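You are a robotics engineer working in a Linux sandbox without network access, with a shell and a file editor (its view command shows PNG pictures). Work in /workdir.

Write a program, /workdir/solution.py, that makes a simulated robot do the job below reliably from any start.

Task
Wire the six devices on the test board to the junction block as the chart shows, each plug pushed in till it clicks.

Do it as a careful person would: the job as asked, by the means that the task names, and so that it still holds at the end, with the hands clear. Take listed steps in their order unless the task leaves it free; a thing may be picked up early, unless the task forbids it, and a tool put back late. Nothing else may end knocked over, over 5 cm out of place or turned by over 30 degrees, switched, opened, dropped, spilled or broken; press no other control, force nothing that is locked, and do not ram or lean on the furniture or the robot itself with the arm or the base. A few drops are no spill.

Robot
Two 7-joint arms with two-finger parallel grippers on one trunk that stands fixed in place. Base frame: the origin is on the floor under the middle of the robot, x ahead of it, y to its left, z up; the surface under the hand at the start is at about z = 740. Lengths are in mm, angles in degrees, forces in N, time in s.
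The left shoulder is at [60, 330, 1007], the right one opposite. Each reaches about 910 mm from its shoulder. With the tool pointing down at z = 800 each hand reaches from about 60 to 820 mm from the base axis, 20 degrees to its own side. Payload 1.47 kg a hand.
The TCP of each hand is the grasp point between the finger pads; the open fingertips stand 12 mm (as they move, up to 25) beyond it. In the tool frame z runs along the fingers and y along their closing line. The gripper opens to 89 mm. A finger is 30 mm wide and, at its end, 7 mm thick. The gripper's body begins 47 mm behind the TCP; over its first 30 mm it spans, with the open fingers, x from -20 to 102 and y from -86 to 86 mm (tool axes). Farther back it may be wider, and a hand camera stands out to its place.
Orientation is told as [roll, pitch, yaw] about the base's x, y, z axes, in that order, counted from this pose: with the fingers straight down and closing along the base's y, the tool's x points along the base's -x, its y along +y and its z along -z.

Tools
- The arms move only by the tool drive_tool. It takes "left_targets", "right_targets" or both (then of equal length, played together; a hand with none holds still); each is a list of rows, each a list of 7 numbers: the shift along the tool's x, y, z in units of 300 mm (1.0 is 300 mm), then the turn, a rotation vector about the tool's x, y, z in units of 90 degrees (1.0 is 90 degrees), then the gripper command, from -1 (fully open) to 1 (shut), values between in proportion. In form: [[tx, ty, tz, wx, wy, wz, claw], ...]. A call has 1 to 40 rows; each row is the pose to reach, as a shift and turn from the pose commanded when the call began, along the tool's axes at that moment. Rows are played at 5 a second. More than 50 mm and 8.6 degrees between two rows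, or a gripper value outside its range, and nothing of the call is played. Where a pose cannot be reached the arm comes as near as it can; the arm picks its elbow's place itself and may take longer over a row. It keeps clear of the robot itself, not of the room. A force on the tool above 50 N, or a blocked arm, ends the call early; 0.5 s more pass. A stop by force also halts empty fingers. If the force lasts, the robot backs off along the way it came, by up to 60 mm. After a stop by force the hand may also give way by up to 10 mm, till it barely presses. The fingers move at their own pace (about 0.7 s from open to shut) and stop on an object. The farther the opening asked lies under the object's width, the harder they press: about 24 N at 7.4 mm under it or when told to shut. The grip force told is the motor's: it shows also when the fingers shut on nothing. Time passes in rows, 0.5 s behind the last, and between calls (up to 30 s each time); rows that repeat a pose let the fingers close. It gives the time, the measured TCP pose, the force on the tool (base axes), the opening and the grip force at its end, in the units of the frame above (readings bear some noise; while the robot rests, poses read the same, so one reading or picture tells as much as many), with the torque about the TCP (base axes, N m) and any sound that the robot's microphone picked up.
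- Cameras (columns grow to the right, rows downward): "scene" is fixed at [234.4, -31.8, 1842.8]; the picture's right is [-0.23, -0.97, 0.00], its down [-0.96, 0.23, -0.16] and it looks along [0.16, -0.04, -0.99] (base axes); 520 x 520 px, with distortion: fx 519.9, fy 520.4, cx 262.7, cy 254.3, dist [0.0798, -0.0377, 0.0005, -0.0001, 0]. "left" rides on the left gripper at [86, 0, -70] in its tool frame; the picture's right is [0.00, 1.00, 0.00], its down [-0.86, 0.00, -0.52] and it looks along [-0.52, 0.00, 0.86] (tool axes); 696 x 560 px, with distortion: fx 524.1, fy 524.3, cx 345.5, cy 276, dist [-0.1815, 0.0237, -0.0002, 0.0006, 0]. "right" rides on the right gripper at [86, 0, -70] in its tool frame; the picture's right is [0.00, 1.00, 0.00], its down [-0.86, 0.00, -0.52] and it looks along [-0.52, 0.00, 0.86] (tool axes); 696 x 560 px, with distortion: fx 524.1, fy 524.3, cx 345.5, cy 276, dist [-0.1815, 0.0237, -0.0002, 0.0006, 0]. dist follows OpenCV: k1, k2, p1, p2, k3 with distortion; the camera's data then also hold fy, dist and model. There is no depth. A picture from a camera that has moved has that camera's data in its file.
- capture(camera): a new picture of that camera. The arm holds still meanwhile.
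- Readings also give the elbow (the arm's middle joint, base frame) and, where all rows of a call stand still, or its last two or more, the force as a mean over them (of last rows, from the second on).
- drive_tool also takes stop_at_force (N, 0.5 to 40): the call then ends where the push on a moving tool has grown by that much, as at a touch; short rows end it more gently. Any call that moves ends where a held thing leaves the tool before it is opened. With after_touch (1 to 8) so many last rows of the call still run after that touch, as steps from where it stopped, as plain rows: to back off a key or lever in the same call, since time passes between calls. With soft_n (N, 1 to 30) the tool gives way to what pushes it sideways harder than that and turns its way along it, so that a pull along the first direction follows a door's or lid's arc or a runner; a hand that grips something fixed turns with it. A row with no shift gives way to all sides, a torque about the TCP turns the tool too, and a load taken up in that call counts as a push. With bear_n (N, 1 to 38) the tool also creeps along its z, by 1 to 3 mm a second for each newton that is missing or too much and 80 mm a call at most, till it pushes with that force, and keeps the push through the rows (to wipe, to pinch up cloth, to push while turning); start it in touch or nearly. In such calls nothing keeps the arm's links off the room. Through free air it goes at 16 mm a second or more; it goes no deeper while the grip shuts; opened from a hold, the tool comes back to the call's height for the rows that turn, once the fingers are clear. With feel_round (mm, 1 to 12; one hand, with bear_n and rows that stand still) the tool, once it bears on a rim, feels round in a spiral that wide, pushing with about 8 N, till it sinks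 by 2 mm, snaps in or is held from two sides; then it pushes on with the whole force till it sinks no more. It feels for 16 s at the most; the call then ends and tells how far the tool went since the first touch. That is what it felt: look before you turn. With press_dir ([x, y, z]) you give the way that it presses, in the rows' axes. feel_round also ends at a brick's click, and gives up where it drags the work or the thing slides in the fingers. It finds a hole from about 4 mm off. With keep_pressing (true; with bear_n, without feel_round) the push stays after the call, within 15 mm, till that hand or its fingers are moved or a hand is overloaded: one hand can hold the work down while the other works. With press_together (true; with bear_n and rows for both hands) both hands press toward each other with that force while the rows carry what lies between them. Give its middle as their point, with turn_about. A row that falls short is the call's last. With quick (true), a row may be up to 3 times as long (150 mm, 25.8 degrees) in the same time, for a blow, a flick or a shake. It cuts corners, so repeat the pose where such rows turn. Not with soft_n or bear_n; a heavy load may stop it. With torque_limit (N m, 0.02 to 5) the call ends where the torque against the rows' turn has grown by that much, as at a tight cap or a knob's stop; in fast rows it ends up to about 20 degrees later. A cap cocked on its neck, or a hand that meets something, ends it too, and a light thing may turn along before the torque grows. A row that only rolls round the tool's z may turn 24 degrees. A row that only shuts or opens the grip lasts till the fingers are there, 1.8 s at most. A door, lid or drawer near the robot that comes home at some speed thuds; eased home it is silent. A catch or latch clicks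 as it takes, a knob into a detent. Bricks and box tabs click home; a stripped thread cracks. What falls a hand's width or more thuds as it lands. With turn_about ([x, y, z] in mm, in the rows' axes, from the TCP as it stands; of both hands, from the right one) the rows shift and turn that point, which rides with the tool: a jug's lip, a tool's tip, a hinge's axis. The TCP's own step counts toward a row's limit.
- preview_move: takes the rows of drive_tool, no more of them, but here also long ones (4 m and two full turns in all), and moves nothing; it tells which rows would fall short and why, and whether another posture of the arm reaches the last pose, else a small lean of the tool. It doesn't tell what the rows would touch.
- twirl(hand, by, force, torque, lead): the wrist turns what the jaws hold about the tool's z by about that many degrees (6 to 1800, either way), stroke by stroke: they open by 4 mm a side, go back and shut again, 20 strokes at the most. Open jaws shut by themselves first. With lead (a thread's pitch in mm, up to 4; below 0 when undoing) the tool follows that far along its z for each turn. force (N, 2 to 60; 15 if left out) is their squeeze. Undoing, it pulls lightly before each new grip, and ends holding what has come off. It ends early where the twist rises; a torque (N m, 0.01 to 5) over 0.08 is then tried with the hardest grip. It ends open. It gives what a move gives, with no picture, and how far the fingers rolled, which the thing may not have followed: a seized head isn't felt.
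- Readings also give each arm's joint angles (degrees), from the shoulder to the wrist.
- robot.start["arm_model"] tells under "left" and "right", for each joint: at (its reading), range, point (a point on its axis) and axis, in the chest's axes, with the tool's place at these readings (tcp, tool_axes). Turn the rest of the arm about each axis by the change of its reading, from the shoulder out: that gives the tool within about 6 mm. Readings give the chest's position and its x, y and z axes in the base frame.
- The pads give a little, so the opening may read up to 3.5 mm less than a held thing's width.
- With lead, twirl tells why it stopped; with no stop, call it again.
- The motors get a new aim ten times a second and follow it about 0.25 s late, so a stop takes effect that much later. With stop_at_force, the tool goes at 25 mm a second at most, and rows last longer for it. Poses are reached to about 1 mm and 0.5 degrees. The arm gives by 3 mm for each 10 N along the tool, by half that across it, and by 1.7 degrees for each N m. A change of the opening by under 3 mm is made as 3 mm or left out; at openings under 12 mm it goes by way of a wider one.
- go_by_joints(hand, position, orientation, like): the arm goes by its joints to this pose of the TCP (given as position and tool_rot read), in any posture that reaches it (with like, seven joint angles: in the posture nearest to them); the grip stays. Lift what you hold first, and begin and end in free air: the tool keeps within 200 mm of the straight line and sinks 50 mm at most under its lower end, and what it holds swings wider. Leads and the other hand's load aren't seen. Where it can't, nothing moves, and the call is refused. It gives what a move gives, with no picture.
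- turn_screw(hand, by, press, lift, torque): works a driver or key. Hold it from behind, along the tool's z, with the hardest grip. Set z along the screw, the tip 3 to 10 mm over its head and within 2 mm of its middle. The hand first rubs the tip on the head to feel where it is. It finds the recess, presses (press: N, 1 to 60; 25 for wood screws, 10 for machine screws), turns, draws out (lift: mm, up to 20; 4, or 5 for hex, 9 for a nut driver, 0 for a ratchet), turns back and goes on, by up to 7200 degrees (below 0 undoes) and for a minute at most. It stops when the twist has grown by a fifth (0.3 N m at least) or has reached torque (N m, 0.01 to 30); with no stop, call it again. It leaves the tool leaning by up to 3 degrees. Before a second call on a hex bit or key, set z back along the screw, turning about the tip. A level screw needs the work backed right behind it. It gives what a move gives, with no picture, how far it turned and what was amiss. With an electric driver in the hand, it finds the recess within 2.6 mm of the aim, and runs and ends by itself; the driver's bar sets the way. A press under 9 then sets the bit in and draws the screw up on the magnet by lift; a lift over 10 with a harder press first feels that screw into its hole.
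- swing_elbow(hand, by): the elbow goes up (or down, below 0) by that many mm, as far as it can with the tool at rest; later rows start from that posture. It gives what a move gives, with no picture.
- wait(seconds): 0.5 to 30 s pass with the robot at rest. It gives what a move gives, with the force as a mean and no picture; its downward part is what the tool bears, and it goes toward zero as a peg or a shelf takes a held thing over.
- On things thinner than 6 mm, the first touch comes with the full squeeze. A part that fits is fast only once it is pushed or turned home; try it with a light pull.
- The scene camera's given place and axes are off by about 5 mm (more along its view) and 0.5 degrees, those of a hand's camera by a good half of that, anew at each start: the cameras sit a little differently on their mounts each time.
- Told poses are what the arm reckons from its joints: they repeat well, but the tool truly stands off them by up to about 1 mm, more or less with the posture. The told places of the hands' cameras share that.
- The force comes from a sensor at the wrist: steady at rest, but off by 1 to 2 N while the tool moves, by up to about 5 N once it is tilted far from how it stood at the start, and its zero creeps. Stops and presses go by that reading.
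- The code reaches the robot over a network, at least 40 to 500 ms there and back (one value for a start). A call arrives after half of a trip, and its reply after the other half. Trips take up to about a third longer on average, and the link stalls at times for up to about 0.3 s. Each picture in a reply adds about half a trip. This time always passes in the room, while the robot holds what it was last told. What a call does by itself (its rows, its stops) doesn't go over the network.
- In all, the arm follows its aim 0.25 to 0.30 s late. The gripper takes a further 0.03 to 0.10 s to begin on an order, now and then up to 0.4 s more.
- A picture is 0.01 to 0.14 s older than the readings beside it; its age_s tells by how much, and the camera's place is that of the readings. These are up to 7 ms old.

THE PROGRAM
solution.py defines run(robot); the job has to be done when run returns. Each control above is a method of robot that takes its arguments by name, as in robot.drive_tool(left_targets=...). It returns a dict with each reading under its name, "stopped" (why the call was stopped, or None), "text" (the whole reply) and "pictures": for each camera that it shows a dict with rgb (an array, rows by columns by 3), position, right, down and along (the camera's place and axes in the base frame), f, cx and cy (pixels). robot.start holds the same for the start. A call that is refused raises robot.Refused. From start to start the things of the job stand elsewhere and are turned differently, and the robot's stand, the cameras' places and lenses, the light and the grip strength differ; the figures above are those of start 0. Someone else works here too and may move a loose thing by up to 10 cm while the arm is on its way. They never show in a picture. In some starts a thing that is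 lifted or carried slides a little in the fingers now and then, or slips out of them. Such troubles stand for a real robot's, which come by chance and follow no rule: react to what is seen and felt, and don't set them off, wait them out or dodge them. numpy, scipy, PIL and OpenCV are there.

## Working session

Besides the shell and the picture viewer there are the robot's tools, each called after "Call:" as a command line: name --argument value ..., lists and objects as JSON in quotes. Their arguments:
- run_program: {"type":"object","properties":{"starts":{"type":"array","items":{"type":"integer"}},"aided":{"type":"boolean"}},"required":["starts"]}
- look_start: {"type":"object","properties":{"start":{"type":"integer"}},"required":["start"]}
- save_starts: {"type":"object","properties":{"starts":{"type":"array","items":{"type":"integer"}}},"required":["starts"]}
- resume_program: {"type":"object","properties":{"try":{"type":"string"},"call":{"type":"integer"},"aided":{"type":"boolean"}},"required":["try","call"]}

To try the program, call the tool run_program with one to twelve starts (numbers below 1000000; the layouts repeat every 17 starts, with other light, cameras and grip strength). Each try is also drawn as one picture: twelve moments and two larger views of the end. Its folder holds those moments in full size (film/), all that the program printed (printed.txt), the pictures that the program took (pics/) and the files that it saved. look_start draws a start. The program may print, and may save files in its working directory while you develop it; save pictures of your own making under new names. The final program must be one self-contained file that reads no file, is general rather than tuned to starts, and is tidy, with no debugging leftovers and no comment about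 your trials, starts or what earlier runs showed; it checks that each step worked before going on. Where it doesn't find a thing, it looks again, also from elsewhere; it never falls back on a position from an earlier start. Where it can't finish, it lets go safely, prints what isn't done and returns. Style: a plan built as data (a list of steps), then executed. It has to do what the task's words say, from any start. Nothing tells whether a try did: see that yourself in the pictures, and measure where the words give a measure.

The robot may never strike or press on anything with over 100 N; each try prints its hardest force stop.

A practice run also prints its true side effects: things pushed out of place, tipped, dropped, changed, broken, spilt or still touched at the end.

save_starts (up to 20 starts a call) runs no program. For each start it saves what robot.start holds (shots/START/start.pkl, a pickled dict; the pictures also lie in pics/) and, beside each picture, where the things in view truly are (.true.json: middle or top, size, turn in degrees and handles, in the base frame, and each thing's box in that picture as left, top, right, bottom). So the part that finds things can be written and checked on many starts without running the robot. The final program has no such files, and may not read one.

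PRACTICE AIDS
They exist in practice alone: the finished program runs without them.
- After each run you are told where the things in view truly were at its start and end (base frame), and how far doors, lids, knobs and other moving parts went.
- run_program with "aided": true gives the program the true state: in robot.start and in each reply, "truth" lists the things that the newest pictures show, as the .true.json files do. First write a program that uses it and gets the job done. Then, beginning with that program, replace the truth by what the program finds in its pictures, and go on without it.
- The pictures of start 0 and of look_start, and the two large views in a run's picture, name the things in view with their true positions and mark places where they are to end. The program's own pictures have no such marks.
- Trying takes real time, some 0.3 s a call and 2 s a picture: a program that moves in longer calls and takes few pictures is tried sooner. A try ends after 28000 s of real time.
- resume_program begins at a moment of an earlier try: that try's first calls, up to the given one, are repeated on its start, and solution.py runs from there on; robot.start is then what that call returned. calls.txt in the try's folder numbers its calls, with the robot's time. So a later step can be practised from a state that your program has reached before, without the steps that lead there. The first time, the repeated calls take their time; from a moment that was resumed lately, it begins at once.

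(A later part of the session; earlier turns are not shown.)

```bash
cd /workdir; cat > t74.py <<'E'
import glob,re,numpy as np
np.set_printoptions(suppress=True,linewidth=200,precision=1)
seqs=[]
for f in sorted(glob.glob('runs/0[23]*/log.txt')):
    if f[5:8]<'021': continue
    cur=None
    for l in open(f):
        if l.startswith('RING'): cur=[f[5:16],l.strip(),[]]; seqs.append(cur)
        elif l.startswith('PUSH') and cur is not None:
            m=re.match(r'PUSH (\S+) (\S+) \[(.*?)\] \[(.*?)\] ?(.*)',l)
            if m: cur[2].append((float(m[1]),[float(x) for x in m[3].split()],[float(x) for x in m[4].split()],'snap' in m[5]))
        elif 'back_off' in l: cur=None
ok=[s for s in seqs if s[2] and s[2][-1][3]]
print(len(seqs),len(ok))
print('click depth pct',np.percentile([-s[2][-2][1][2] for s in ok],[0,2,10,50,90,98,100]),'after release',np.percentile([-s[2][-1][1][2] for s in ok],[0,2,10,50,90,98,100]))
print('last depth before click',np.percentile([-s[2][-3][1][2] for s in ok if len(s[2])>2],[0,2,10,50,90,98,100]))
for k in range(3): print('depth',k,np.percentile([-s[2][k][1][2] for s in ok if len(s[2])>k+1],[0,2,10,50,90,98,100]),'force',np.percentile([s[2][k][2][2] for s in ok if len(s[2])>k+1],[2,50,98]))
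print('n',np.bincount([len(s[2])-1 for s in ok]))
print('offset at release',np.percentile([s[2][-1][1][:2] for s in ok],[2,10,50,90,98],axis=0).T)
for s in seqs:
    if s[2] and not s[2][-1][3] and not s[0].startswith('031'): print(s[0],s[1][5:],[(p[1][0],-p[1][2],p[2][2]) for p in s[2]][:7])
E
python3 t74.py | cut -c1-240
```

```text
319 96
click depth pct [ 6.2  6.3  7.1  9.  10.2 10.6 11.3] after release [ 6.1  6.4  7.2  9.  10.1 10.7 11.4]
last depth before click [2.2 2.4 3.  4.8 6.3 7.8 8.6]
depth 0 [0.  0.2 1.1 2.3 3.3 3.9 4.1] force [4.4 5.7 6.9]
depth 1 [1.4 1.7 2.6 4.1 5.2 5.7 6. ] force [ 7.9 10.3 12.4]
depth 2 [ 2.2  2.8  3.7  5.8  9.4  9.7 10.6] force [ 8.6 14.  15.7]
n [ 0  0  0 35 57  3  0  0  1]
offset at release [[-1.7 -1.4 -0.5  0.   0.2]
 [-0.7 -0.3  0.1  0.6  0.9]]
022_start34 signal lamp [-0.5  0.1  0. ] [(0.2, 3.7, 5.0), (0.3, 5.4, 10.7), (0.2, 6.3, 15.1), (-0.0, 10.0, 11.7)]
022_start34 port 5 [-0.1 -0.1  0. ] [(0.1, 2.8, 5.0), (0.1, 4.9, 11.0), (0.1, 5.8, 15.5), (-0.0, 9.7, 10.1)]
022_start34 port 2 [ 0.1  0.  -0. ] [(0.1, 3.0, 5.7), (-0.2, 3.9, 9.6), (0.1, 4.7, 14.0), (-0.5, 9.4, 12.8)]
022_start34 emergency stop [ 0.2  0.2 -0. ] [(0.1, 1.9, 5.9), (0.2, 3.8, 10.4), (-0.3, 8.9, 8.7)]
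022_start34 vacuum switch [-0.7  0.3 -0. ] [(-0.1, 4.6, 5.7), (-0.4, 6.8, 11.1), (-1.2, 8.3, 14.8), (-0.9, 12.1, 12.8)]
022_start34 port 6 [-0.3 -0.2 -0. ] [(0.6, 4.1, 6.4), (0.9, 5.9, 11.3), (0.9, 6.9, 15.4), (0.8, 11.0, 12.6)]
022_start34 gate switch [-0.6  0.1  0. ] [(0.9, 0.6, 7.7), (-1.6, 1.1, 13.4), (-1.7, 1.3, 15.4)]
022_start34 gate switch [-1.   0.4  0. ] [(-0.0, 3.8, 6.2), (-0.8, 5.5, 9.7), (-1.2, 6.6, 17.2), (-1.2, 6.8, 18.7), (-1.2, 7.3, 19.9), (-0.9, 10.8, 14.6)]
022_start34 port 3 [ 0.2  0.2 -0. ] [(0.9, -1.1, 7.2), (0.9, -1.1, 11.1), (0.8, -1.1, 17.0)]
022_start34 port 3 [-0.  -0.2  0. ] [(-0.1, 1.9, 5.9), (-0.3, 3.6, 10.1), (-0.1, 4.8, 14.5), (-0.3, 9.0, 11.2)]
022_start34 port 1 [0.2 0.  0. ] [(0.2, 2.3, 5.4), (-0.2, 3.8, 9.1), (-0.1, 5.0, 14.2), (-0.1, 9.6, 11.2)]
022_start34 tag scanner [0.2 0.2 0. ] [(-0.3, 2.5, 5.1), (-0.4, 4.1, 10.7), (-0.3, 4.5, 13.5), (-0.4, 9.4, 12.6)]
022_start34 port 1 [ 0.3  0.1 -0. ] [(-0.1, 1.1, 6.1), (-0.4, 3.0, 10.2), (-0.4, 4.0, 14.5), (-0.3, 8.3, 12.7)]
022_start34 light barrier None [(0.2, 1.3, 6.1), (0.2, 3.0, 9.6), (0.3, 4.3, 14.8), (-0.6, 8.8, 12.3)]
022_start34 port 4 [ 0.1  0.1 -0. ] [(0.3, 2.6, 4.9), (-0.1, 4.4, 8.2), (0.3, 5.3, 11.4), (-1.0, 10.1, 11.6)]
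022_start34 light barrier [0.1 0.1 0. ] [(0.1, 2.3, 5.2), (-0.0, 4.5, 8.2), (0.2, 5.2, 13.7), (0.1, 9.7, 11.8)]
022_start36 signal lamp [-0.1  0.2 -0. ] [(-0.4, 1.8, 6.0), (-0.6, 3.9, 11.0), (-0.3, 4.6, 14.6), (-0.7, 8.8, 13.7)]
022_start36 port 5 [-0.5  0.3 -0. ] [(-0.1, 3.6, 6.0), (0.1, 5.4, 9.5), (0.3, 10.6, 9.1)]
022_start36 emergency stop [-0.4 -0.   0. ] [(0.7, 1.9, 6.4), (0.6, 3.2, 10.8), (0.4, 4.0, 16.1), (-1.0, 8.0, 12.6)]
022_start36 port 2 [-0.1  0.  -0. ] [(-0.1, 1.0, 5.1), (-0.0, 3.3, 9.8), (-0.1, 4.1, 13.9), (0.0, 8.7, 12.9)]
022_start36 port 6 [-0.3  0.2 -0. ] [(0.2, 2.8, 6.2), (0.1, 4.5, 9.5), (0.3, 5.9, 15.6), (-1.0, 9.9, 12.5)]
022_start36 vacuum switch [-0.5  0.3 -0. ] [(0.2, 3.7, 6.4), (0.1, 5.2, 9.7), (-0.8, 9.9, 8.4)]
022_start36 port 6 [-0.5  0.1 -0. ] [(-0.3, 5.0, 6.2), (-0.4, 6.8, 9.8), (-0.4, 8.1, 15.4), (-0.1, 11.7, 13.9)]
022_start36 gate switch [-0.4  0.4 -0. ] [(0.4, 2.6, 6.5), (0.4, 3.6, 10.5), (-1.0, 8.4, 9.0)]
022_start36 port 3 [-0.5  0.4 -0. ] [(0.5, 3.8, 5.3), (0.5, 5.9, 8.8), (0.2, 6.9, 14.2), (-0.4, 11.1, 13.1)]
022_start36 port 1 [-0.2  0.   0. ] [(0.6, 1.2, 6.1), (0.6, 2.9, 9.1), (-0.4, 4.4, 13.9), (-2.3, 8.6, 12.9)]
022_start36 tag scanner [-0.1  0.1  0. ] [(-0.1, 2.7, 5.3), (0.1, 4.6, 8.7), (-0.0, 6.1, 14.7), (-0.5, 10.1, 11.9)]
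022_start36 light barrier [-0.4  0.1 -0. ] [(-0.1, 1.8, 5.9), (-0.2, 3.2, 11.1), (-0.2, 4.0, 14.7), (-0.2, 8.3, 12.9)]
022_start36 port 4 [ 0. -0. -0.] [(0.6, 2.4, 4.9), (0.4, 4.3, 8.0), (0.5, 5.4, 11.6), (0.3, 10.0, 10.9)]
022_start36 light barrier [-0.1  0.1 -0. ] [(0.3, 2.6, 5.9), (0.3, 4.6, 9.6), (0.4, 5.8, 14.8), (0.1, 9.9, 13.0)]
022_start38 signal lamp [ 0.7 -0.5 -0. ] [(-0.3, 1.5, 6.1), (-0.3, 3.1, 9.4), (-0.0, 4.8, 14.7), (-0.5, 8.6, 12.3)]
022_start38 port 5 [ 0.2 -0.1  0. ] [(-0.4, 0.9, 6.0), (-0.3, 1.8, 11.2), (-0.4, 2.8, 13.9), (-0.5, 6.6, 13.5)]
022_start38 emergency stop [0.9 0.2 0. ] [(0.2, 2.1, 5.8), (-0.0, 4.2, 9.2), (-0.7, 5.5, 15.3), (-1.3, 9.0, 13.1)]
022_start38 port 2 [ 0.2 -0.4  0. ] [(-0.4, 2.5, 5.3), (-0.4, 3.8, 11.0), (-0.3, 4.8, 15.7), (-0.2, 9.0, 11.5)]
022_start38 port 6 [ 0.3 -0.2 -0. ] [(0.6, 1.9, 5.1), (0.7, 3.8, 8.8), (0.8, 4.6, 12.4), (-1.5, 9.1, 12.2)]
022_start38 vacuum switch [ 0.5 -0.  -0. ] [(-0.1, 0.6, 5.5), (-0.1, 2.3, 11.1), (-0.2, 2.6, 13.2), (-0.5, 6.9, 10.9)]
022_start38 port 3 [-0.2 -0.   0. ] [(0.7, 2.7, 4.6), (-0.1, 5.1, 8.3), (-1.5, 6.2, 14.1), (-1.4, 6.6, 17.9), (-1.4, 10.8, 14.8)]
022_start38 gate switch [ 0.5 -0.2  0. ] [(0.2, 0.7, 3.6), (-0.0, 2.9, 6.7), (0.1, 4.0, 12.1), (0.0, 8.5, 10.7)]
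022_start38 port 1 [ 0.3 -0.1 -0. ] [(0.3, 3.0, 5.3), (-0.0, 4.5, 9.4), (0.1, 5.9, 14.1), (0.2, 9.9, 10.5)]
022_start38 tag scanner [ 0.4 -0.1  0. ] [(0.2, 2.0, 5.2), (-0.0, 3.9, 9.1), (-0.1, 5.1, 14.7), (0.2, 9.4, 11.8)]
022_start38 port 1 [ 0.4 -0.  -0. ] [(-0.1, 1.7, 5.4), (-0.0, 3.7, 9.5), (-0.1, 4.9, 14.6), (-0.3, 9.2, 13.0)]
022_start38 port 4 [-0.2 -0.7  0. ] [(-0.8, 0.4, 5.9), (-0.8, 2.3, 10.1), (-0.8, 3.0, 14.0), (-1.0, 7.4, 12.4)]
022_start38 port 4 [ 0.3 -0.3  0. ] [(-0.1, 2.3, 4.8), (-0.3, 4.1, 8.5), (-0.2, 5.4, 12.9), (-0.1, 9.8, 11.5)]
022_start38 light barrier [ 0.5  0.2 -0. ] [(-0.3, 2.0, 6.5), (0.1, 3.0, 11.0), (0.2, 4.1, 14.8), (0.0, 7.8, 11.6)]
022_start40 port 5 [ 0.3 -0.1  0. ] [(-0.2, 2.9, 5.7), (-0.1, 3.6, 9.6), (-0.2, 5.3, 15.7), (-0.5, 9.0, 13.1)]
022_start40 signal lamp [ 0.4  0.5 -0. ] [(0.5, 1.8, 5.6), (0.6, 3.5, 13.1), (0.4, 4.0, 15.0), (-0.8, 8.0, 11.9)]
022_start40 emergency stop [-0.   0.1  0. ] [(-0.3, 1.4, 6.4), (-0.4, 2.8, 11.8), (-0.5, 6.6, 8.9)]
022_start40 port 2 [ 0.5 -0.2  0. ] [(0.1, 1.1, 6.2), (0.1, 2.6, 12.2), (-0.0, 3.2, 15.8), (-0.2, 6.8, 12.8)]
022_start40 port 6 None [(-0.1, 2.6, 6.1), (-0.0, 3.6, 9.8), (-0.1, 4.3, 15.5), (-0.2, 4.5, 18.0), (0.3, 5.4, 20.3), (0.3, 5.4, 20.2), (0.2, 5.4, 20.6)]
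022_start40 port 6 [1.3 0.4 0. ] [(-0.4, 4.2, 5.8), (-0.3, 6.2, 10.4), (-0.3, 6.7, 13.1), (-0.4, 11.2, 13.1)]
022_start40 vacuum switch [-0.   0.5 -0. ] [(-0.3, 1.5, 6.6), (-0.4, 3.0, 12.3), (-0.5, 7.0, 9.2)]
022_start40 port 3 [ 0.2 -0.   0. ] [(0.2, 2.1, 5.7), (0.2, 2.8, 9.6), (-1.0, 8.3, 10.0)]
022_start40 gate switch [-0.3  0.6  0. ] [(-0.3, 2.0, 6.5), (-0.4, 3.0, 12.0), (-0.4, 4.0, 15.0), (-0.3, 7.8, 13.6)]
022_start40 port 1 [-0.  -0.3 -0. ] [(0.0, 2.2, 6.6), (0.3, 3.3, 9.0), (0.1, 5.0, 14.8), (-1.2, 9.0, 14.0)]
022_start40 tag scanner [ 0.2 -0.3 -0. ] [(0.1, 2.3, 5.6), (0.1, 3.8, 11.8), (-0.0, 7.8, 8.6)]
022_start40 port 4 [-0.5  0.4  0. ] [(-0.3, 1.6, 5.6), (-0.6, 3.5, 10.3), (-0.3, 4.6, 15.6), (-0.5, 8.8, 11.5)]
022_start40 light barrier [ 0.1 -0.5 -0. ] [(0.1, 2.7, 6.5), (0.4, 4.0, 11.7), (0.2, 4.4, 15.7), (-0.3, 8.8, 13.6)]
022_start43 signal lamp [0.3 0.8 0. ] [(0.3, 3.0, 5.6), (-1.3, 5.2, 9.6), (-1.5, 6.0, 14.4), (-1.3, 10.4, 14.4)]
022_start43 port 5 [-0.5  0.1 -0. ] [(-0.1, 2.9, 5.9), (-0.0, 4.1, 8.3), (0.0, 5.5, 12.9), (-0.1, 10.2, 11.6)]
022_start43 port 2 [ 0.1 -0.3 -0. ] [(0.2, 3.2, 5.4), (0.2, 5.0, 7.8), (-0.8, 6.0, 12.7), (-1.1, 6.9, 17.6), (-1.8, 8.8, 18.0), (-0.6, 11.7, 17.6)]
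022_start43 emergency stop [-0.   0.1 -0. ] [(-0.1, 1.7, 5.4), (-0.4, 4.1, 9.4), (-0.5, 5.2, 15.0), (0.0, 9.0, 11.4)]
022_start43 vacuum switch [-0.4  0.5  0. ] [(0.1, 3.7, 5.8), (0.1, 5.3, 9.3), (0.0, 6.4, 13.8), (-1.6, 10.5, 13.5)]
022_start43 port 6 [-0.6  0.3  0. ] [(-0.1, 2.1, 5.4), (-0.1, 4.0, 10.0), (-0.2, 4.8, 14.0), (0.0, 9.2, 11.8)]
022_start43 port 3 [ 0.1 -0.1  0. ] [(-0.2, 3.4, 6.0), (-0.2, 4.8, 8.3), (-0.4, 5.8, 12.6), (-1.0, 10.3, 13.1)]
022_start43 gate switch [-0.   0.4 -0. ] [(0.2, 2.0, 4.7), (-0.0, 4.3, 9.3), (0.1, 4.9, 14.1), (-0.4, 9.6, 11.6)]
022_start43 port 1 [-0.8  0.2  0. ] [(0.0, 2.1, 5.7), (-0.0, 3.7, 8.5), (-0.3, 4.6, 12.7), (-1.9, 9.5, 12.4)]
022_start43 tag scanner [-0. -0. -0.] [(0.3, 1.8, 4.8), (0.4, 3.8, 7.7), (0.2, 5.0, 12.6), (-1.4, 9.6, 12.7)]
022_start43 light barrier [-0.2  0.1  0. ] [(0.1, 2.0, 5.5), (0.3, 3.6, 9.3), (0.1, 5.0, 13.3), (-0.6, 9.3, 13.2)]
022_start43 port 4 [ 0.2 -0.1  0. ] [(0.5, 3.2, 5.5), (0.4, 4.7, 7.5), (0.6, 5.5, 12.7), (-1.2, 10.1, 12.0)]
022_start44 signal lamp [-1.1 -0.7  0. ] [(-0.3, 2.6, 5.2), (-0.0, 4.4, 12.4), (-0.4, 7.8, 9.0)]
022_start44 port 5 [-0.7 -0.5 -0. ] [(0.6, 5.1, 4.4), (0.7, 7.6, 9.2), (0.4, 12.1, 9.0)]
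022_start44 port 2 [-0.1 -0.1  0. ] [(-0.2, 3.6, 5.2), (0.1, 4.8, 10.5), (-0.1, 9.7, 9.1)]
022_start44 emergency stop [ 0.2 -0.1  0. ] [(0.1, 3.3, 6.0), (0.1, 4.7, 11.3), (0.2, 9.2, 9.1)]
022_start44 port 6 [ 0.2 -0.6 -0. ] [(-0.1, 2.6, 5.5), (-0.2, 3.8, 11.2), (-0.2, 8.5, 8.9)]
022_start44 vacuum switch [-0.4 -0.2  0. ] [(0.4, 4.2, 5.2), (0.7, 6.0, 8.9), (0.2, 11.0, 8.8)]
022_start44 port 3 [0.1 0.  0. ] [(-0.5, 1.7, 6.8), (-0.7, 2.8, 11.1), (-0.5, 3.9, 14.7), (-0.7, 7.6, 12.8)]
022_start44 gate switch [-0.3 -0.2  0. ] [(0.0, 3.3, 5.9), (0.0, 5.3, 10.3), (-0.1, 10.2, 8.8)]
022_start44 port 1 [-0.1 -0.3  0. ] [(0.2, 2.3, 5.8), (-0.1, 4.5, 10.5), (-0.0, 5.2, 14.7), (-0.3, 9.6, 11.8)]
022_start44 tag scanner [ 0.2 -0.1 -0. ] [(0.3, 3.9, 5.6), (0.4, 6.0, 11.0), (0.4, 6.8, 15.2), (0.2, 10.9, 12.4)]
022_start44 port 4 [-0.4  0.1  0. ] [(0.1, 3.0, 5.8), (0.1, 4.3, 11.6), (0.2, 5.4, 15.3), (-0.9, 9.3, 12.7)]
022_start44 light barrier [-0.1 -0.1  0. ] [(0.2, 4.8, 5.6), (0.4, 6.3, 11.6), (0.1, 7.3, 15.0), (-0.0, 11.2, 13.6)]
022_start45 signal lamp [ 0.4 -0.   0. ] [(0.3, 0.5, 6.3), (0.4, 1.5, 12.2), (0.3, 2.1, 15.1), (-1.1, 6.4, 12.2)]
022_start45 port 5 [ 0.2 -0.2  0. ] [(0.1, 3.4, 6.6), (-0.0, 4.2, 10.0), (-0.1, 8.9, 8.9)]
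022_start45 emergency stop [0.9 0.2 0. ] [(0.3, 1.4, 4.7), (0.5, 2.6, 12.5), (-0.2, 6.9, 9.0)]
022_start45 port 2 [ 0.3  0.  -0. ] [(1.0, 1.3, 5.3), (0.6, 3.1, 9.7), (0.6, 3.8, 14.1), (-1.4, 8.4, 12.9)]
022_start45 vacuum switch [ 0.1 -0.7  0. ] [(0.6, 1.1, 5.7), (0.5, 2.2, 11.0), (0.4, 3.5, 15.8), (-1.4, 7.3, 12.9)]
022_start45 port 6 [ 0.1 -0.1  0. ] [(0.4, 2.9, 5.7), (0.4, 5.0, 11.1), (0.3, 6.3, 15.2), (0.3, 10.0, 11.0)]
022_start45 port 3 [ 0.1 -0.   0. ] [(0.1, 0.4, 5.1), (0.1, 2.1, 9.4), (0.1, 3.1, 12.8), (-0.1, 7.2, 12.2)]
022_start45 gate switch [-0.  -0.1 -0. ] [(0.2, 2.9, 5.8), (0.3, 4.2, 11.1), (0.3, 5.3, 15.5), (-0.1, 9.1, 11.3)]
022_start45 port 1 [0.3 0.2 0. ] [(0.6, 1.5, 5.0), (0.4, 2.7, 10.1), (0.3, 3.4, 13.3), (-1.0, 8.1, 12.7)]
022_start45 tag scanner [0.5 0.2 0. ] [(-0.2, 1.8, 7.1), (-0.0, 3.1, 10.1), (-0.2, 7.7, 9.0)]
022_start45 light barrier [0.5 0.4 0. ] [(-0.1, 1.2, 5.6), (-0.0, 2.8, 10.8), (-0.0, 3.6, 15.4), (-1.3, 7.5, 13.0)]
022_start45 port 4 [0.2 0.  0. ] [(0.4, 3.1, 5.3), (0.3, 4.9, 8.3), (0.2, 6.5, 13.3), (-1.1, 10.5, 12.2)]
022_start45 light barrier [0.5 0.2 0. ] [(-0.0, 1.0, 5.7), (0.3, 2.9, 11.0), (0.2, 3.9, 15.5), (-0.5, 8.0, 12.2)]
022_start49 signal lamp [ 0.2 -0.3  0. ] [(-0.1, 2.6, 4.1), (-0.2, 3.8, 11.5), (-0.4, 7.5, 8.9)]
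022_start49 port 5 [-0.2 -0.4  0. ] [(-0.2, 2.7, 5.5), (0.2, 3.9, 10.6), (-0.2, 8.9, 8.5)]
022_start49 emergency stop [-0.4  0.   0. ] [(0.3, 2.7, 6.3), (0.1, 4.3, 10.8), (-1.5, 8.8, 9.0)]
022_start49 port 2 [ 0.2 -0.1  0. ] [(-0.1, 2.7, 6.0), (0.1, 4.7, 10.3), (-0.2, 5.7, 14.4), (-0.5, 9.9, 13.9)]
022_start49 vacuum switch [ 0.1 -0.4  0. ] [(-0.3, 2.0, 5.8), (-0.2, 3.8, 12.0), (-0.4, 7.7, 8.8)]
022_start49 port 6 [ 0.1 -0.  -0. ] [(0.1, 3.3, 5.6), (-0.0, 4.5, 11.2), (-0.7, 9.0, 9.3)]
022_start49 port 3 [-0.1  0.1  0. ] [(0.2, 2.5, 5.4), (0.2, 4.8, 9.8), (0.2, 9.5, 8.9)]
022_start49 gate switch [ 0.1 -0.4  0. ] [(0.5, 3.6, 3.9), (0.3, 5.3, 12.2), (0.5, 6.1, 15.3), (-0.2, 10.1, 11.1)]
022_start49 port 1 [-0.1 -0.1  0. ] [(0.2, 2.5, 6.0), (-0.0, 4.5, 10.3), (-0.2, 5.5, 15.4), (-1.8, 9.6, 14.0)]
022_start49 tag scanner [-0.3 -0.  -0. ] [(0.0, 4.9, 5.5), (-1.2, 7.0, 10.3), (-2.0, 7.7, 17.2), (-2.3, 8.0, 18.8), (-0.8, 9.7, 18.6), (-0.0, 13.8, 13.3)]
022_start49 light barrier [0.2 0.2 0. ] [(-0.0, 2.4, 5.6), (-0.0, 4.6, 10.2), (-1.8, 9.4, 9.0)]
022_start49 port 4 [ 0.1 -0.   0. ] [(0.4, 2.8, 5.0), (0.4, 4.9, 8.7), (0.4, 5.8, 14.4), (-0.5, 10.3, 12.8)]
022_start49 light barrier [-0.1  0.2  0. ] [(0.7, 4.9, 5.6), (0.2, 7.0, 11.3), (-0.6, 7.7, 16.3), (-1.4, 8.2, 19.5), (-1.6, 8.4, 22.6), (-1.3, 12.0, 11.3)]
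024_start57 signal lamp None [(-1.8, 8.3, 0.2), (-1.4, 10.2, 5.2), (-0.0, 10.5, 13.7), (0.6, 10.8, 20.3), (0.6, 10.8, 20.1), (0.7, 10.8, 21.4), (0.4, 10.7, 18.6)]
025_start38 signal lamp [ 0.8 -0.3 -0. ] [(-0.2, 1.9, 5.4), (-0.1, 3.7, 10.7), (-0.4, 4.8, 13.7), (-0.3, 9.1, 13.6)]
025_start38 port 5 [ 0.1  0.  -0. ] [(-0.2, 0.7, 5.6), (-0.1, 2.4, 9.5), (0.0, 3.5, 12.9), (-0.4, 7.6, 12.9)]
025_start38 emergency stop [0.8 0.1 0. ] [(-0.2, 1.7, 5.9), (-0.1, 3.5, 9.3), (-0.4, 4.8, 14.1), (-1.2, 8.9, 12.9)]
025_start38 port 2 [ 0.  -0.1  0. ] [(0.4, 2.0, 5.9), (0.5, 3.4, 8.3), (0.6, 4.5, 13.5), (-1.5, 8.8, 12.5)]
025_start38 vacuum switch [ 0.5 -0.   0. ] [(-0.1, 1.1, 5.9), (-0.2, 2.2, 11.0), (-0.4, 3.2, 14.7), (-0.5, 7.3, 12.1)]
025_start38 port 6 [ 0.5 -0.2  0. ] [(-0.4, 0.7, 5.6), (-0.4, 2.2, 9.1), (-0.3, 3.2, 13.6), (-0.3, 7.6, 12.3)]
025_start38 port 3 [-0.2 -0.   0. ] [(-0.0, 2.9, 6.3), (-0.1, 4.7, 9.4), (-0.3, 6.2, 15.5), (-0.0, 10.2, 11.5)]
025_start38 gate switch [ 0.4 -0.1 -0. ] [(-0.5, -0.1, 5.3), (-0.4, 1.4, 9.5), (-0.7, 6.7, 9.2)]
025_start38 port 3 [ 0. -0.  0.] [(-0.3, 0.2, 7.1), (0.0, 0.9, 10.2), (0.0, 1.6, 13.7)]
025_start38 port 3 [-0.1 -0.1 -0. ] [(1.7, -1.1, 3.4), (1.7, -0.1, 6.9), (1.5, 0.5, 11.9)]
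025_start38 port 3 [-0.2 -0.2  0. ] [(0.6, 0.4, 6.5), (0.6, 1.2, 9.5), (0.7, 2.3, 15.2), (0.5, 6.2, 12.9)]
025_start38 port 1 [-0.  -0.1  0. ] [(0.3, 1.6, 4.7), (0.1, 3.3, 9.9), (0.1, 4.0, 14.2), (-0.9, 8.4, 14.2)]
025_start38 tag scanner [ 0.3 -0.1  0. ] [(-0.3, 2.2, 5.5), (-0.2, 3.9, 10.4), (-0.1, 4.5, 14.2), (-0.3, 8.8, 12.8)]
025_start38 light barrier [ 0.7 -0.3  0. ] [(0.4, 3.3, 4.6), (0.4, 4.8, 8.9), (0.5, 6.2, 13.9), (0.5, 10.1, 13.6)]
025_start38 port 4 [-0.3 -0.2  0. ] [(0.1, 1.7, 5.7), (-0.1, 3.2, 8.6), (0.1, 4.5, 13.7), (-0.2, 8.1, 12.8)]
025_start44 signal lamp [-0.3 -0.2  0. ] [(0.7, 2.7, 4.8), (0.9, 4.6, 11.4), (0.6, 5.3, 14.0), (-0.1, 9.3, 15.9)]
025_start44 port 5 [-1.2 -0.1 -0. ] [(0.7, 5.3, 4.1), (0.6, 7.7, 6.9), (0.8, 9.1, 13.9), (0.4, 13.4, 11.2)]
025_start44 port 2 [-0.4 -0.3  0. ] [(0.5, 3.1, 5.8), (0.4, 5.0, 10.8), (0.3, 5.9, 14.5), (0.2, 10.3, 13.2)]
025_start44 emergency stop [ 0.2 -0.3  0. ] [(0.1, 3.9, 5.6), (0.1, 5.1, 10.7), (0.2, 9.5, 8.9)]
025_start44 port 6 [-0.4  0.1  0. ] [(0.6, 0.7, 4.9), (0.6, 2.3, 11.3), (-1.0, 6.5, 9.0)]
025_start44 vacuum switch [ 0.   0.1 -0. ] [(0.6, 4.1, 5.0), (0.8, 6.3, 7.7), (-0.2, 8.1, 13.6), (-1.1, 10.5, 17.9), (-1.2, 10.7, 19.9), (-1.1, 10.7, 23.7), (-1.3, 11.8, 14.1)]
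025_start44 port 3 [-0.4 -0.4 -0. ] [(-0.2, 1.7, 5.2), (-0.0, 2.9, 10.7), (-0.2, 4.1, 15.5), (-0.5, 8.4, 12.0)]
025_start44 gate switch [-0.3  0.4  0. ] [(-0.1, 3.0, 6.2), (-0.1, 4.7, 11.0), (-0.3, 9.2, 9.1)]
025_start44 port 3 [-1.4 -0.2 -0. ] [(1.0, 5.7, 5.6), (0.9, 7.6, 10.2), (0.7, 13.0, 9.0)]
025_start44 port 1 [-0.4 -0.5  0. ] [(0.0, 2.0, 6.0), (-0.3, 4.2, 10.5), (-0.4, 5.1, 15.4), (-0.4, 9.1, 11.8)]
025_start44 tag scanner [-0.3 -0.4 -0. ] [(0.4, 4.2, 5.5), (0.4, 6.5, 11.2), (0.3, 7.6, 14.9), (0.5, 11.6, 11.9)]
025_start44 port 4 [-0.5 -0.1  0. ] [(0.8, 3.1, 5.9), (0.3, 4.8, 10.1), (-1.1, 9.0, 9.4)]
025_start44 port 4 [-0.7  0.5  0. ] [(0.5, 0.2, 7.5), (0.4, 0.2, 11.2), (-0.9, 0.9, 15.5)]
025_start44 port 4 [-0.7  0.2 -0. ] [(0.8, 1.6, 9.0), (0.6, 1.6, 12.7), (-0.2, 1.9, 15.6)]
025_start44 port 4 [-0.6  0.2 -0. ] [(0.5, 1.9, 8.7), (0.1, 1.9, 13.6), (-0.1, 2.0, 15.1)]
025_start44 port 4 [-0.7  0.4 -0. ] [(0.5, 1.8, 5.9), (0.3, 2.0, 12.4), (0.2, 2.0, 17.9)]
025_start44 port 4 [-0.6  0.1  0. ] [(-0.4, 5.0, 5.7), (-1.6, 6.7, 9.7), (-2.2, 8.4, 14.9), (-2.2, 9.9, 18.1), (-2.2, 10.0, 21.5), (-2.2, 10.2, 20.9), (-2.1, 10.2, 20.8)]
025_start44 port 4 [-0.8  0.2  0. ] [(0.4, 4.4, 6.1), (-0.6, 5.9, 10.0), (-0.8, 7.5, 15.9), (-1.8, 9.9, 14.8), (-1.7, 10.2, 23.7)]
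025_start44 light barrier [-0.2 -0.4 -0. ] [(1.2, 4.2, 5.3), (1.2, 6.5, 10.0), (0.8, 11.5, 8.8)]
025_start44 port 3 [-0.9  0.4  0. ] [(0.4, 4.4, 6.2), (0.5, 5.8, 8.6), (0.4, 7.1, 14.6), (0.7, 11.4, 12.1)]
025_start44 gate switch [-0.2  0.2  0. ] [(0.2, 2.9, 5.7), (0.2, 5.0, 10.7), (0.2, 9.3, 8.9)]
025_start55 signal lamp [0. 0. 0.] [(-0.2, 2.9, 5.9), (-0.1, 4.2, 9.6), (0.1, 5.6, 15.2), (-0.5, 9.8, 12.4)]
025_start55 port 5 [-0.  -0.6  0. ] [(-0.3, 1.8, 5.6), (-0.0, 2.8, 10.4), (-0.2, 3.7, 14.7), (-0.7, 8.2, 11.8)]
025_start55 emergency stop [-0.6  0.3 -0. ] [(-0.2, 3.3, 5.9), (-0.2, 5.1, 9.0), (-0.8, 6.2, 13.8), (-1.3, 10.6, 14.3)]
025_start55 emergency stop [-0.6  0.5 -0. ] [(-0.0, 2.6, 5.4), (-0.0, 4.4, 9.8), (0.0, 5.5, 14.2), (0.0, 9.8, 12.6)]
025_start55 port 2 [-0.6  0.5  0. ] [(0.7, 2.8, 5.0), (0.8, 5.0, 8.9), (0.7, 6.2, 14.2), (-0.3, 10.6, 12.1)]
025_start55 vacuum switch [-0.1 -0.2  0. ] [(0.3, 1.5, 4.9), (-0.2, 3.8, 9.6), (-0.8, 5.1, 13.7), (-1.8, 9.8, 13.0)]
025_start55 port 6 [-0.2 -0.2  0. ] [(0.1, 2.7, 5.2), (0.0, 4.5, 7.8), (-0.0, 5.7, 12.1), (-0.1, 10.1, 12.4)]
025_start55 vacuum switch [-0.2 -0.1 -0. ] [(0.3, 3.5, 5.9), (0.4, 5.3, 9.6), (0.6, 6.7, 14.8), (-0.5, 10.5, 11.1)]
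025_start55 gate switch [-0.6  0.2 -0. ] [(-0.4, 1.6, 6.1), (-0.4, 3.4, 9.6), (-0.4, 4.8, 15.1), (-0.4, 8.8, 13.0)]
025_start55 port 3 [ 0.  -0.3  0. ] [(-0.7, 0.8, 5.9), (-0.4, 2.3, 9.6), (-0.7, 3.4, 13.9), (-0.4, 7.6, 11.5)]
025_start55 port 1 [-0.6  0.6  0. ] [(0.4, 2.0, 5.2), (0.4, 4.0, 9.3), (0.4, 5.2, 14.2), (0.0, 9.6, 10.9)]
025_start55 tag scanner [-0.7  0.5 -0. ] [(0.1, 3.1, 5.6), (0.0, 5.6, 10.7), (-1.1, 6.8, 13.5), (-1.7, 10.7, 14.4)]
025_start55 port 4 [-0.3 -0.3  0. ] [(0.1, 3.2, 5.2), (0.1, 4.7, 7.8), (0.3, 5.9, 12.4), (0.1, 10.4, 11.7)]
025_start55 port 4 [-0.7  0.6 -0. ] [(0.9, 2.5, 4.3), (1.0, 4.3, 7.5), (-0.1, 5.9, 9.9), (-1.2, 6.7, 14.8), (-1.4, 7.2, 19.0), (-1.6, 7.3, 21.9), (-1.8, 7.4, 19.9)]
025_start55 port 4 [-0.5  0.5  0. ] [(-1.0, 3.5, 4.8), (-1.4, 3.5, 10.2), (-1.6, 3.8, 14.0)]
025_start55 port 4 [-0.7  0.7  0. ] [(-0.1, 2.9, 6.9), (-0.1, 2.9, 12.1), (-0.2, 2.9, 15.6)]
025_start55 port 4 [-0.8  0.7 -0. ] [(0.1, 3.6, 3.7), (-0.5, 4.9, 8.0), (-0.3, 5.5, 14.5), (-0.2, 5.7, 17.0), (-0.8, 6.7, 20.8), (-0.8, 6.8, 20.5), (-0.8, 6.9, 19.6)]
025_start55 light barrier [-0.6  0.4  0. ] [(0.4, 2.9, 5.7), (0.4, 4.9, 10.0), (0.5, 9.5, 8.8)]
025_start55 light barrier [-0.4  0.6  0. ] [(0.0, 2.3, 5.4), (0.0, 3.5, 10.0), (0.0, 8.4, 9.2)]
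025_start55 port 4 [-0.6  0.5 -0. ] [(0.2, 2.8, 6.4), (0.2, 4.6, 9.5), (0.1, 5.8, 14.8), (0.0, 10.3, 11.7)]
025_start57 signal lamp [-0.4  0.2  0. ] [(0.3, 3.3, 6.6), (0.3, 4.7, 12.2), (-1.8, 8.7, 9.6)]
025_start57 port 5 [-0.1  0.1  0. ] [(0.1, 3.0, 5.3), (0.3, 4.2, 10.7), (0.3, 8.6, 9.3)]
025_start57 emergency stop [-0.1  0.4  0. ] [(-0.1, 2.3, 4.9), (-0.2, 3.9, 11.8), (-0.4, 8.2, 8.9)]
025_start57 port 2 [-0.   0.2 -0. ] [(-0.0, 3.2, 4.9), (0.0, 5.2, 12.2), (0.0, 8.9, 8.7)]
025_start57 vacuum switch [-0.6  0.3  0. ] [(0.2, 3.1, 6.0), (-0.2, 4.5, 12.7), (-1.2, 5.5, 15.6), (-1.4, 9.3, 11.5)]
025_start57 port 6 [-0.2 -0.1 -0. ] [(-0.2, 2.7, 5.6), (-0.3, 4.2, 12.3), (0.2, 4.9, 15.2), (-0.2, 8.9, 12.0)]
025_start57 port 3 [ 0.4  0.2 -0. ] [(2.2, -3.2, 7.8), (-0.9, -4.2, 14.3), (-0.5, -3.4, 14.7)]
025_start57 port 3 None [(0.3, 2.1, 5.5), (0.4, 3.6, 10.8), (0.1, 4.8, 14.7), (0.0, 8.9, 12.3)]
025_start57 gate switch [-0.3  0.2 -0. ] [(0.4, 3.7, 5.1), (0.3, 4.8, 10.8), (-0.2, 6.2, 15.6), (-0.5, 9.9, 11.8)]
025_start57 port 3 [-0.1  0.2 -0. ] [(-0.0, 1.5, 5.2), (-0.2, 3.5, 9.8), (-0.1, 4.7, 15.9), (-0.2, 8.8, 11.9)]
025_start57 port 1 [ 0.1  0.3 -0. ] [(0.1, 2.9, 5.7), (0.1, 4.8, 9.5), (-1.4, 10.0, 9.3)]
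025_start57 tag scanner [-0.1 -0.1 -0. ] [(0.1, 4.3, 5.1), (0.0, 5.9, 11.5), (-1.5, 10.2, 9.4)]
025_start57 light barrier [-0.5  0.3 -0. ] [(-0.2, 1.5, 5.9), (0.1, 3.4, 11.2), (-0.3, 7.7, 9.1)]
025_start57 port 4 [0.4 0.4 0. ] [(0.6, 3.9, 4.6), (0.7, 6.1, 8.5), (0.5, 7.3, 14.8), (0.3, 11.5, 11.2)]
025_start57 light barrier [-0.2  0.3 -0. ] [(-0.3, 1.1, 6.8), (-0.4, 2.6, 13.0), (-0.4, 2.9, 14.2), (-0.3, 7.0, 11.6)]
027_start40 signal lamp [-0.   0.1  0. ] [(-0.3, 1.4, 5.1), (-0.5, 3.4, 11.6), (-0.5, 7.5, 9.1)]
030_start80 vacuum switch [-0.1 -0.2  0. ] [(-0.3, -2.0, 6.4), (0.6, -0.7, 11.4), (-0.4, 0.2, 16.5), (-0.4, -1.0, 1.0)]
030_start80 vacuum switch [ 0.  -0.2  0. ] [(0.8, -1.3, 7.2), (-1.0, 0.1, 11.5), (-4.2, 2.8, 12.2), (-3.4, 2.8, 23.2), (-2.2, 3.2, 19.3), (0.2, 3.6, 21.4), (0.4, 3.5, 18.0)]
030_start80 vacuum switch [-2.5  1.6  0. ] [(0.1, 3.6, 11.3), (0.1, 3.7, 10.8), (0.2, 3.6, 18.7), (0.0, 1.5, 0.0)]
030_start80 vacuum switch [-2.6  1.8  0. ] [(0.5, 3.6, 10.8), (0.5, 3.6, 10.4), (0.5, 3.6, 21.0), (-0.9, 0.8, 0.1)]
030_start80 vacuum switch [-2.6  1.3  0. ] [(-0.0, 3.7, 9.8), (0.1, 3.6, 13.4), (0.1, 3.6, 17.1), (0.0, 1.7, 0.1)]
030_start80 vacuum switch [-2.1  1.6 -0. ] [(0.2, 3.9, 10.3), (0.2, 3.9, 13.2), (0.2, 3.9, 16.4), (-0.1, 2.7, 0.0)]
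030_start80 vacuum switch [-2.3  1.1  0. ] [(-0.2, 2.8, 12.2), (-0.2, 2.9, 12.4), (-0.2, 2.8, 15.8), (0.8, 1.2, -0.2)]
030_start80 vacuum switch [-0.8  0.5 -0. ] [(-0.3, -0.3, 8.2), (-0.2, -0.2, 14.9), (-0.2, -0.2, 16.2), (3.1, -0.8, -0.4)]
030_start80 port 4 [-0.3 -0.   0. ] [(0.0, 2.7, 5.3), (-0.1, 4.5, 9.4), (-0.0, 5.5, 15.0), (-0.0, 5.9, 18.9), (-0.0, 6.0, 18.2), (-0.0, 6.2, 21.8), (-0.1, 6.3, 19.7)]
030_start80 port 4 None [(0.5, 2.6, 5.7), (0.6, 4.5, 8.3), (0.5, 5.4, 12.8), (0.2, 6.1, 18.5), (0.2, 6.2, 20.1), (0.2, 6.3, 20.1), (0.1, 6.3, 21.0)]
030_start80 port 4 None [(-0.0, 1.8, 5.1), (-0.1, 3.8, 8.2), (-0.2, 4.3, 11.8), (-1.5, 5.5, 15.9), (-2.0, 6.0, 20.1), (-2.1, 6.1, 21.9), (-2.1, 6.1, 19.1)]
030_start80 port 4 [-0.1 -0.1 -0. ] [(0.7, -3.0, 6.8), (-3.3, 0.1, 8.3), (-3.3, 0.2, 14.5), (2.1, 0.4, 3.2)]
030_start80 port 4 None [(1.1, -3.0, 7.7), (-0.4, -2.4, 11.8), (-1.3, -2.7, 15.2), (1.2, -3.1, 4.7)]
030_start80 port 4 None [(1.0, -2.9, 7.9), (-0.7, -2.6, 12.1), (-0.6, -2.4, 14.4), (0.8, -3.1, 5.9)]
030_start80 port 4 None [(0.4, -3.3, 6.6), (-1.5, -2.8, 11.3), (-1.4, -2.5, 14.9), (2.0, -3.4, 6.4)]
030_start80 port 4 None [(1.7, -3.9, 7.3), (-0.3, -1.3, 8.8), (-0.5, -1.2, 15.9), (-1.5, -1.3, 3.8)]
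030_start81 light barrier [ 0. -0.  0.] [(0.1, 0.2, 7.3), (0.1, 0.2, 13.0), (-0.0, -0.0, 15.9), (1.4, -0.3, 1.1)]
030_start84 signal lamp [0.9 1.9 0. ] [(0.5, -1.1, 7.3), (0.3, -0.3, 10.8), (0.5, 0.7, 14.5), (0.5, 0.7, 3.3)]
030_start84 signal lamp [0.8 1.9 0. ] [(0.6, -0.5, 7.0), (0.6, 0.6, 11.8), (0.6, 1.3, 14.7), (0.6, 1.3, 2.3)]
030_start84 signal lamp [0.8 2.  0. ] [(0.6, -0.8, 6.2), (0.7, 0.3, 11.4), (0.6, 1.2, 14.7), (0.7, 1.2, 2.7)]
030_start84 signal lamp [0.8 2.1 0. ] [(0.4, -2.7, 6.3), (0.4, -2.6, 11.6), (0.1, 1.3, 11.7), (0.1, 1.3, 2.9)]
030_start84 signal lamp [ 0.7  2.  -0. ] [(-0.4, 0.0, 7.0), (-0.4, 0.6, 11.2), (-0.4, 1.8, 14.9), (-0.4, 1.8, 2.9)]
030_start91 port 3 [0.4 0.9 0. ] [(-0.4, 1.4, 6.3), (-0.5, 3.3, 10.0), (-0.2, 4.4, 15.9), (-0.1, 5.4, 18.0), (0.3, 5.7, 20.3), (0.4, 5.9, 20.8), (0.2, 6.0, 17.3)]
030_start91 port 3 [-0.2  0.2  0. ] [(0.7, 4.8, 3.2), (0.6, 7.3, 7.3), (0.6, 8.9, 13.0), (0.7, 9.1, 19.6), (0.6, 9.0, 19.0), (0.2, 9.2, 20.7), (0.0, 9.3, 20.0)]
030_start91 port 3 [0.4 0.5 0. ] [(0.1, -0.0, 6.4), (0.0, 1.0, 10.9), (0.1, 2.0, 14.9), (0.0, 1.8, -1.2)]
```

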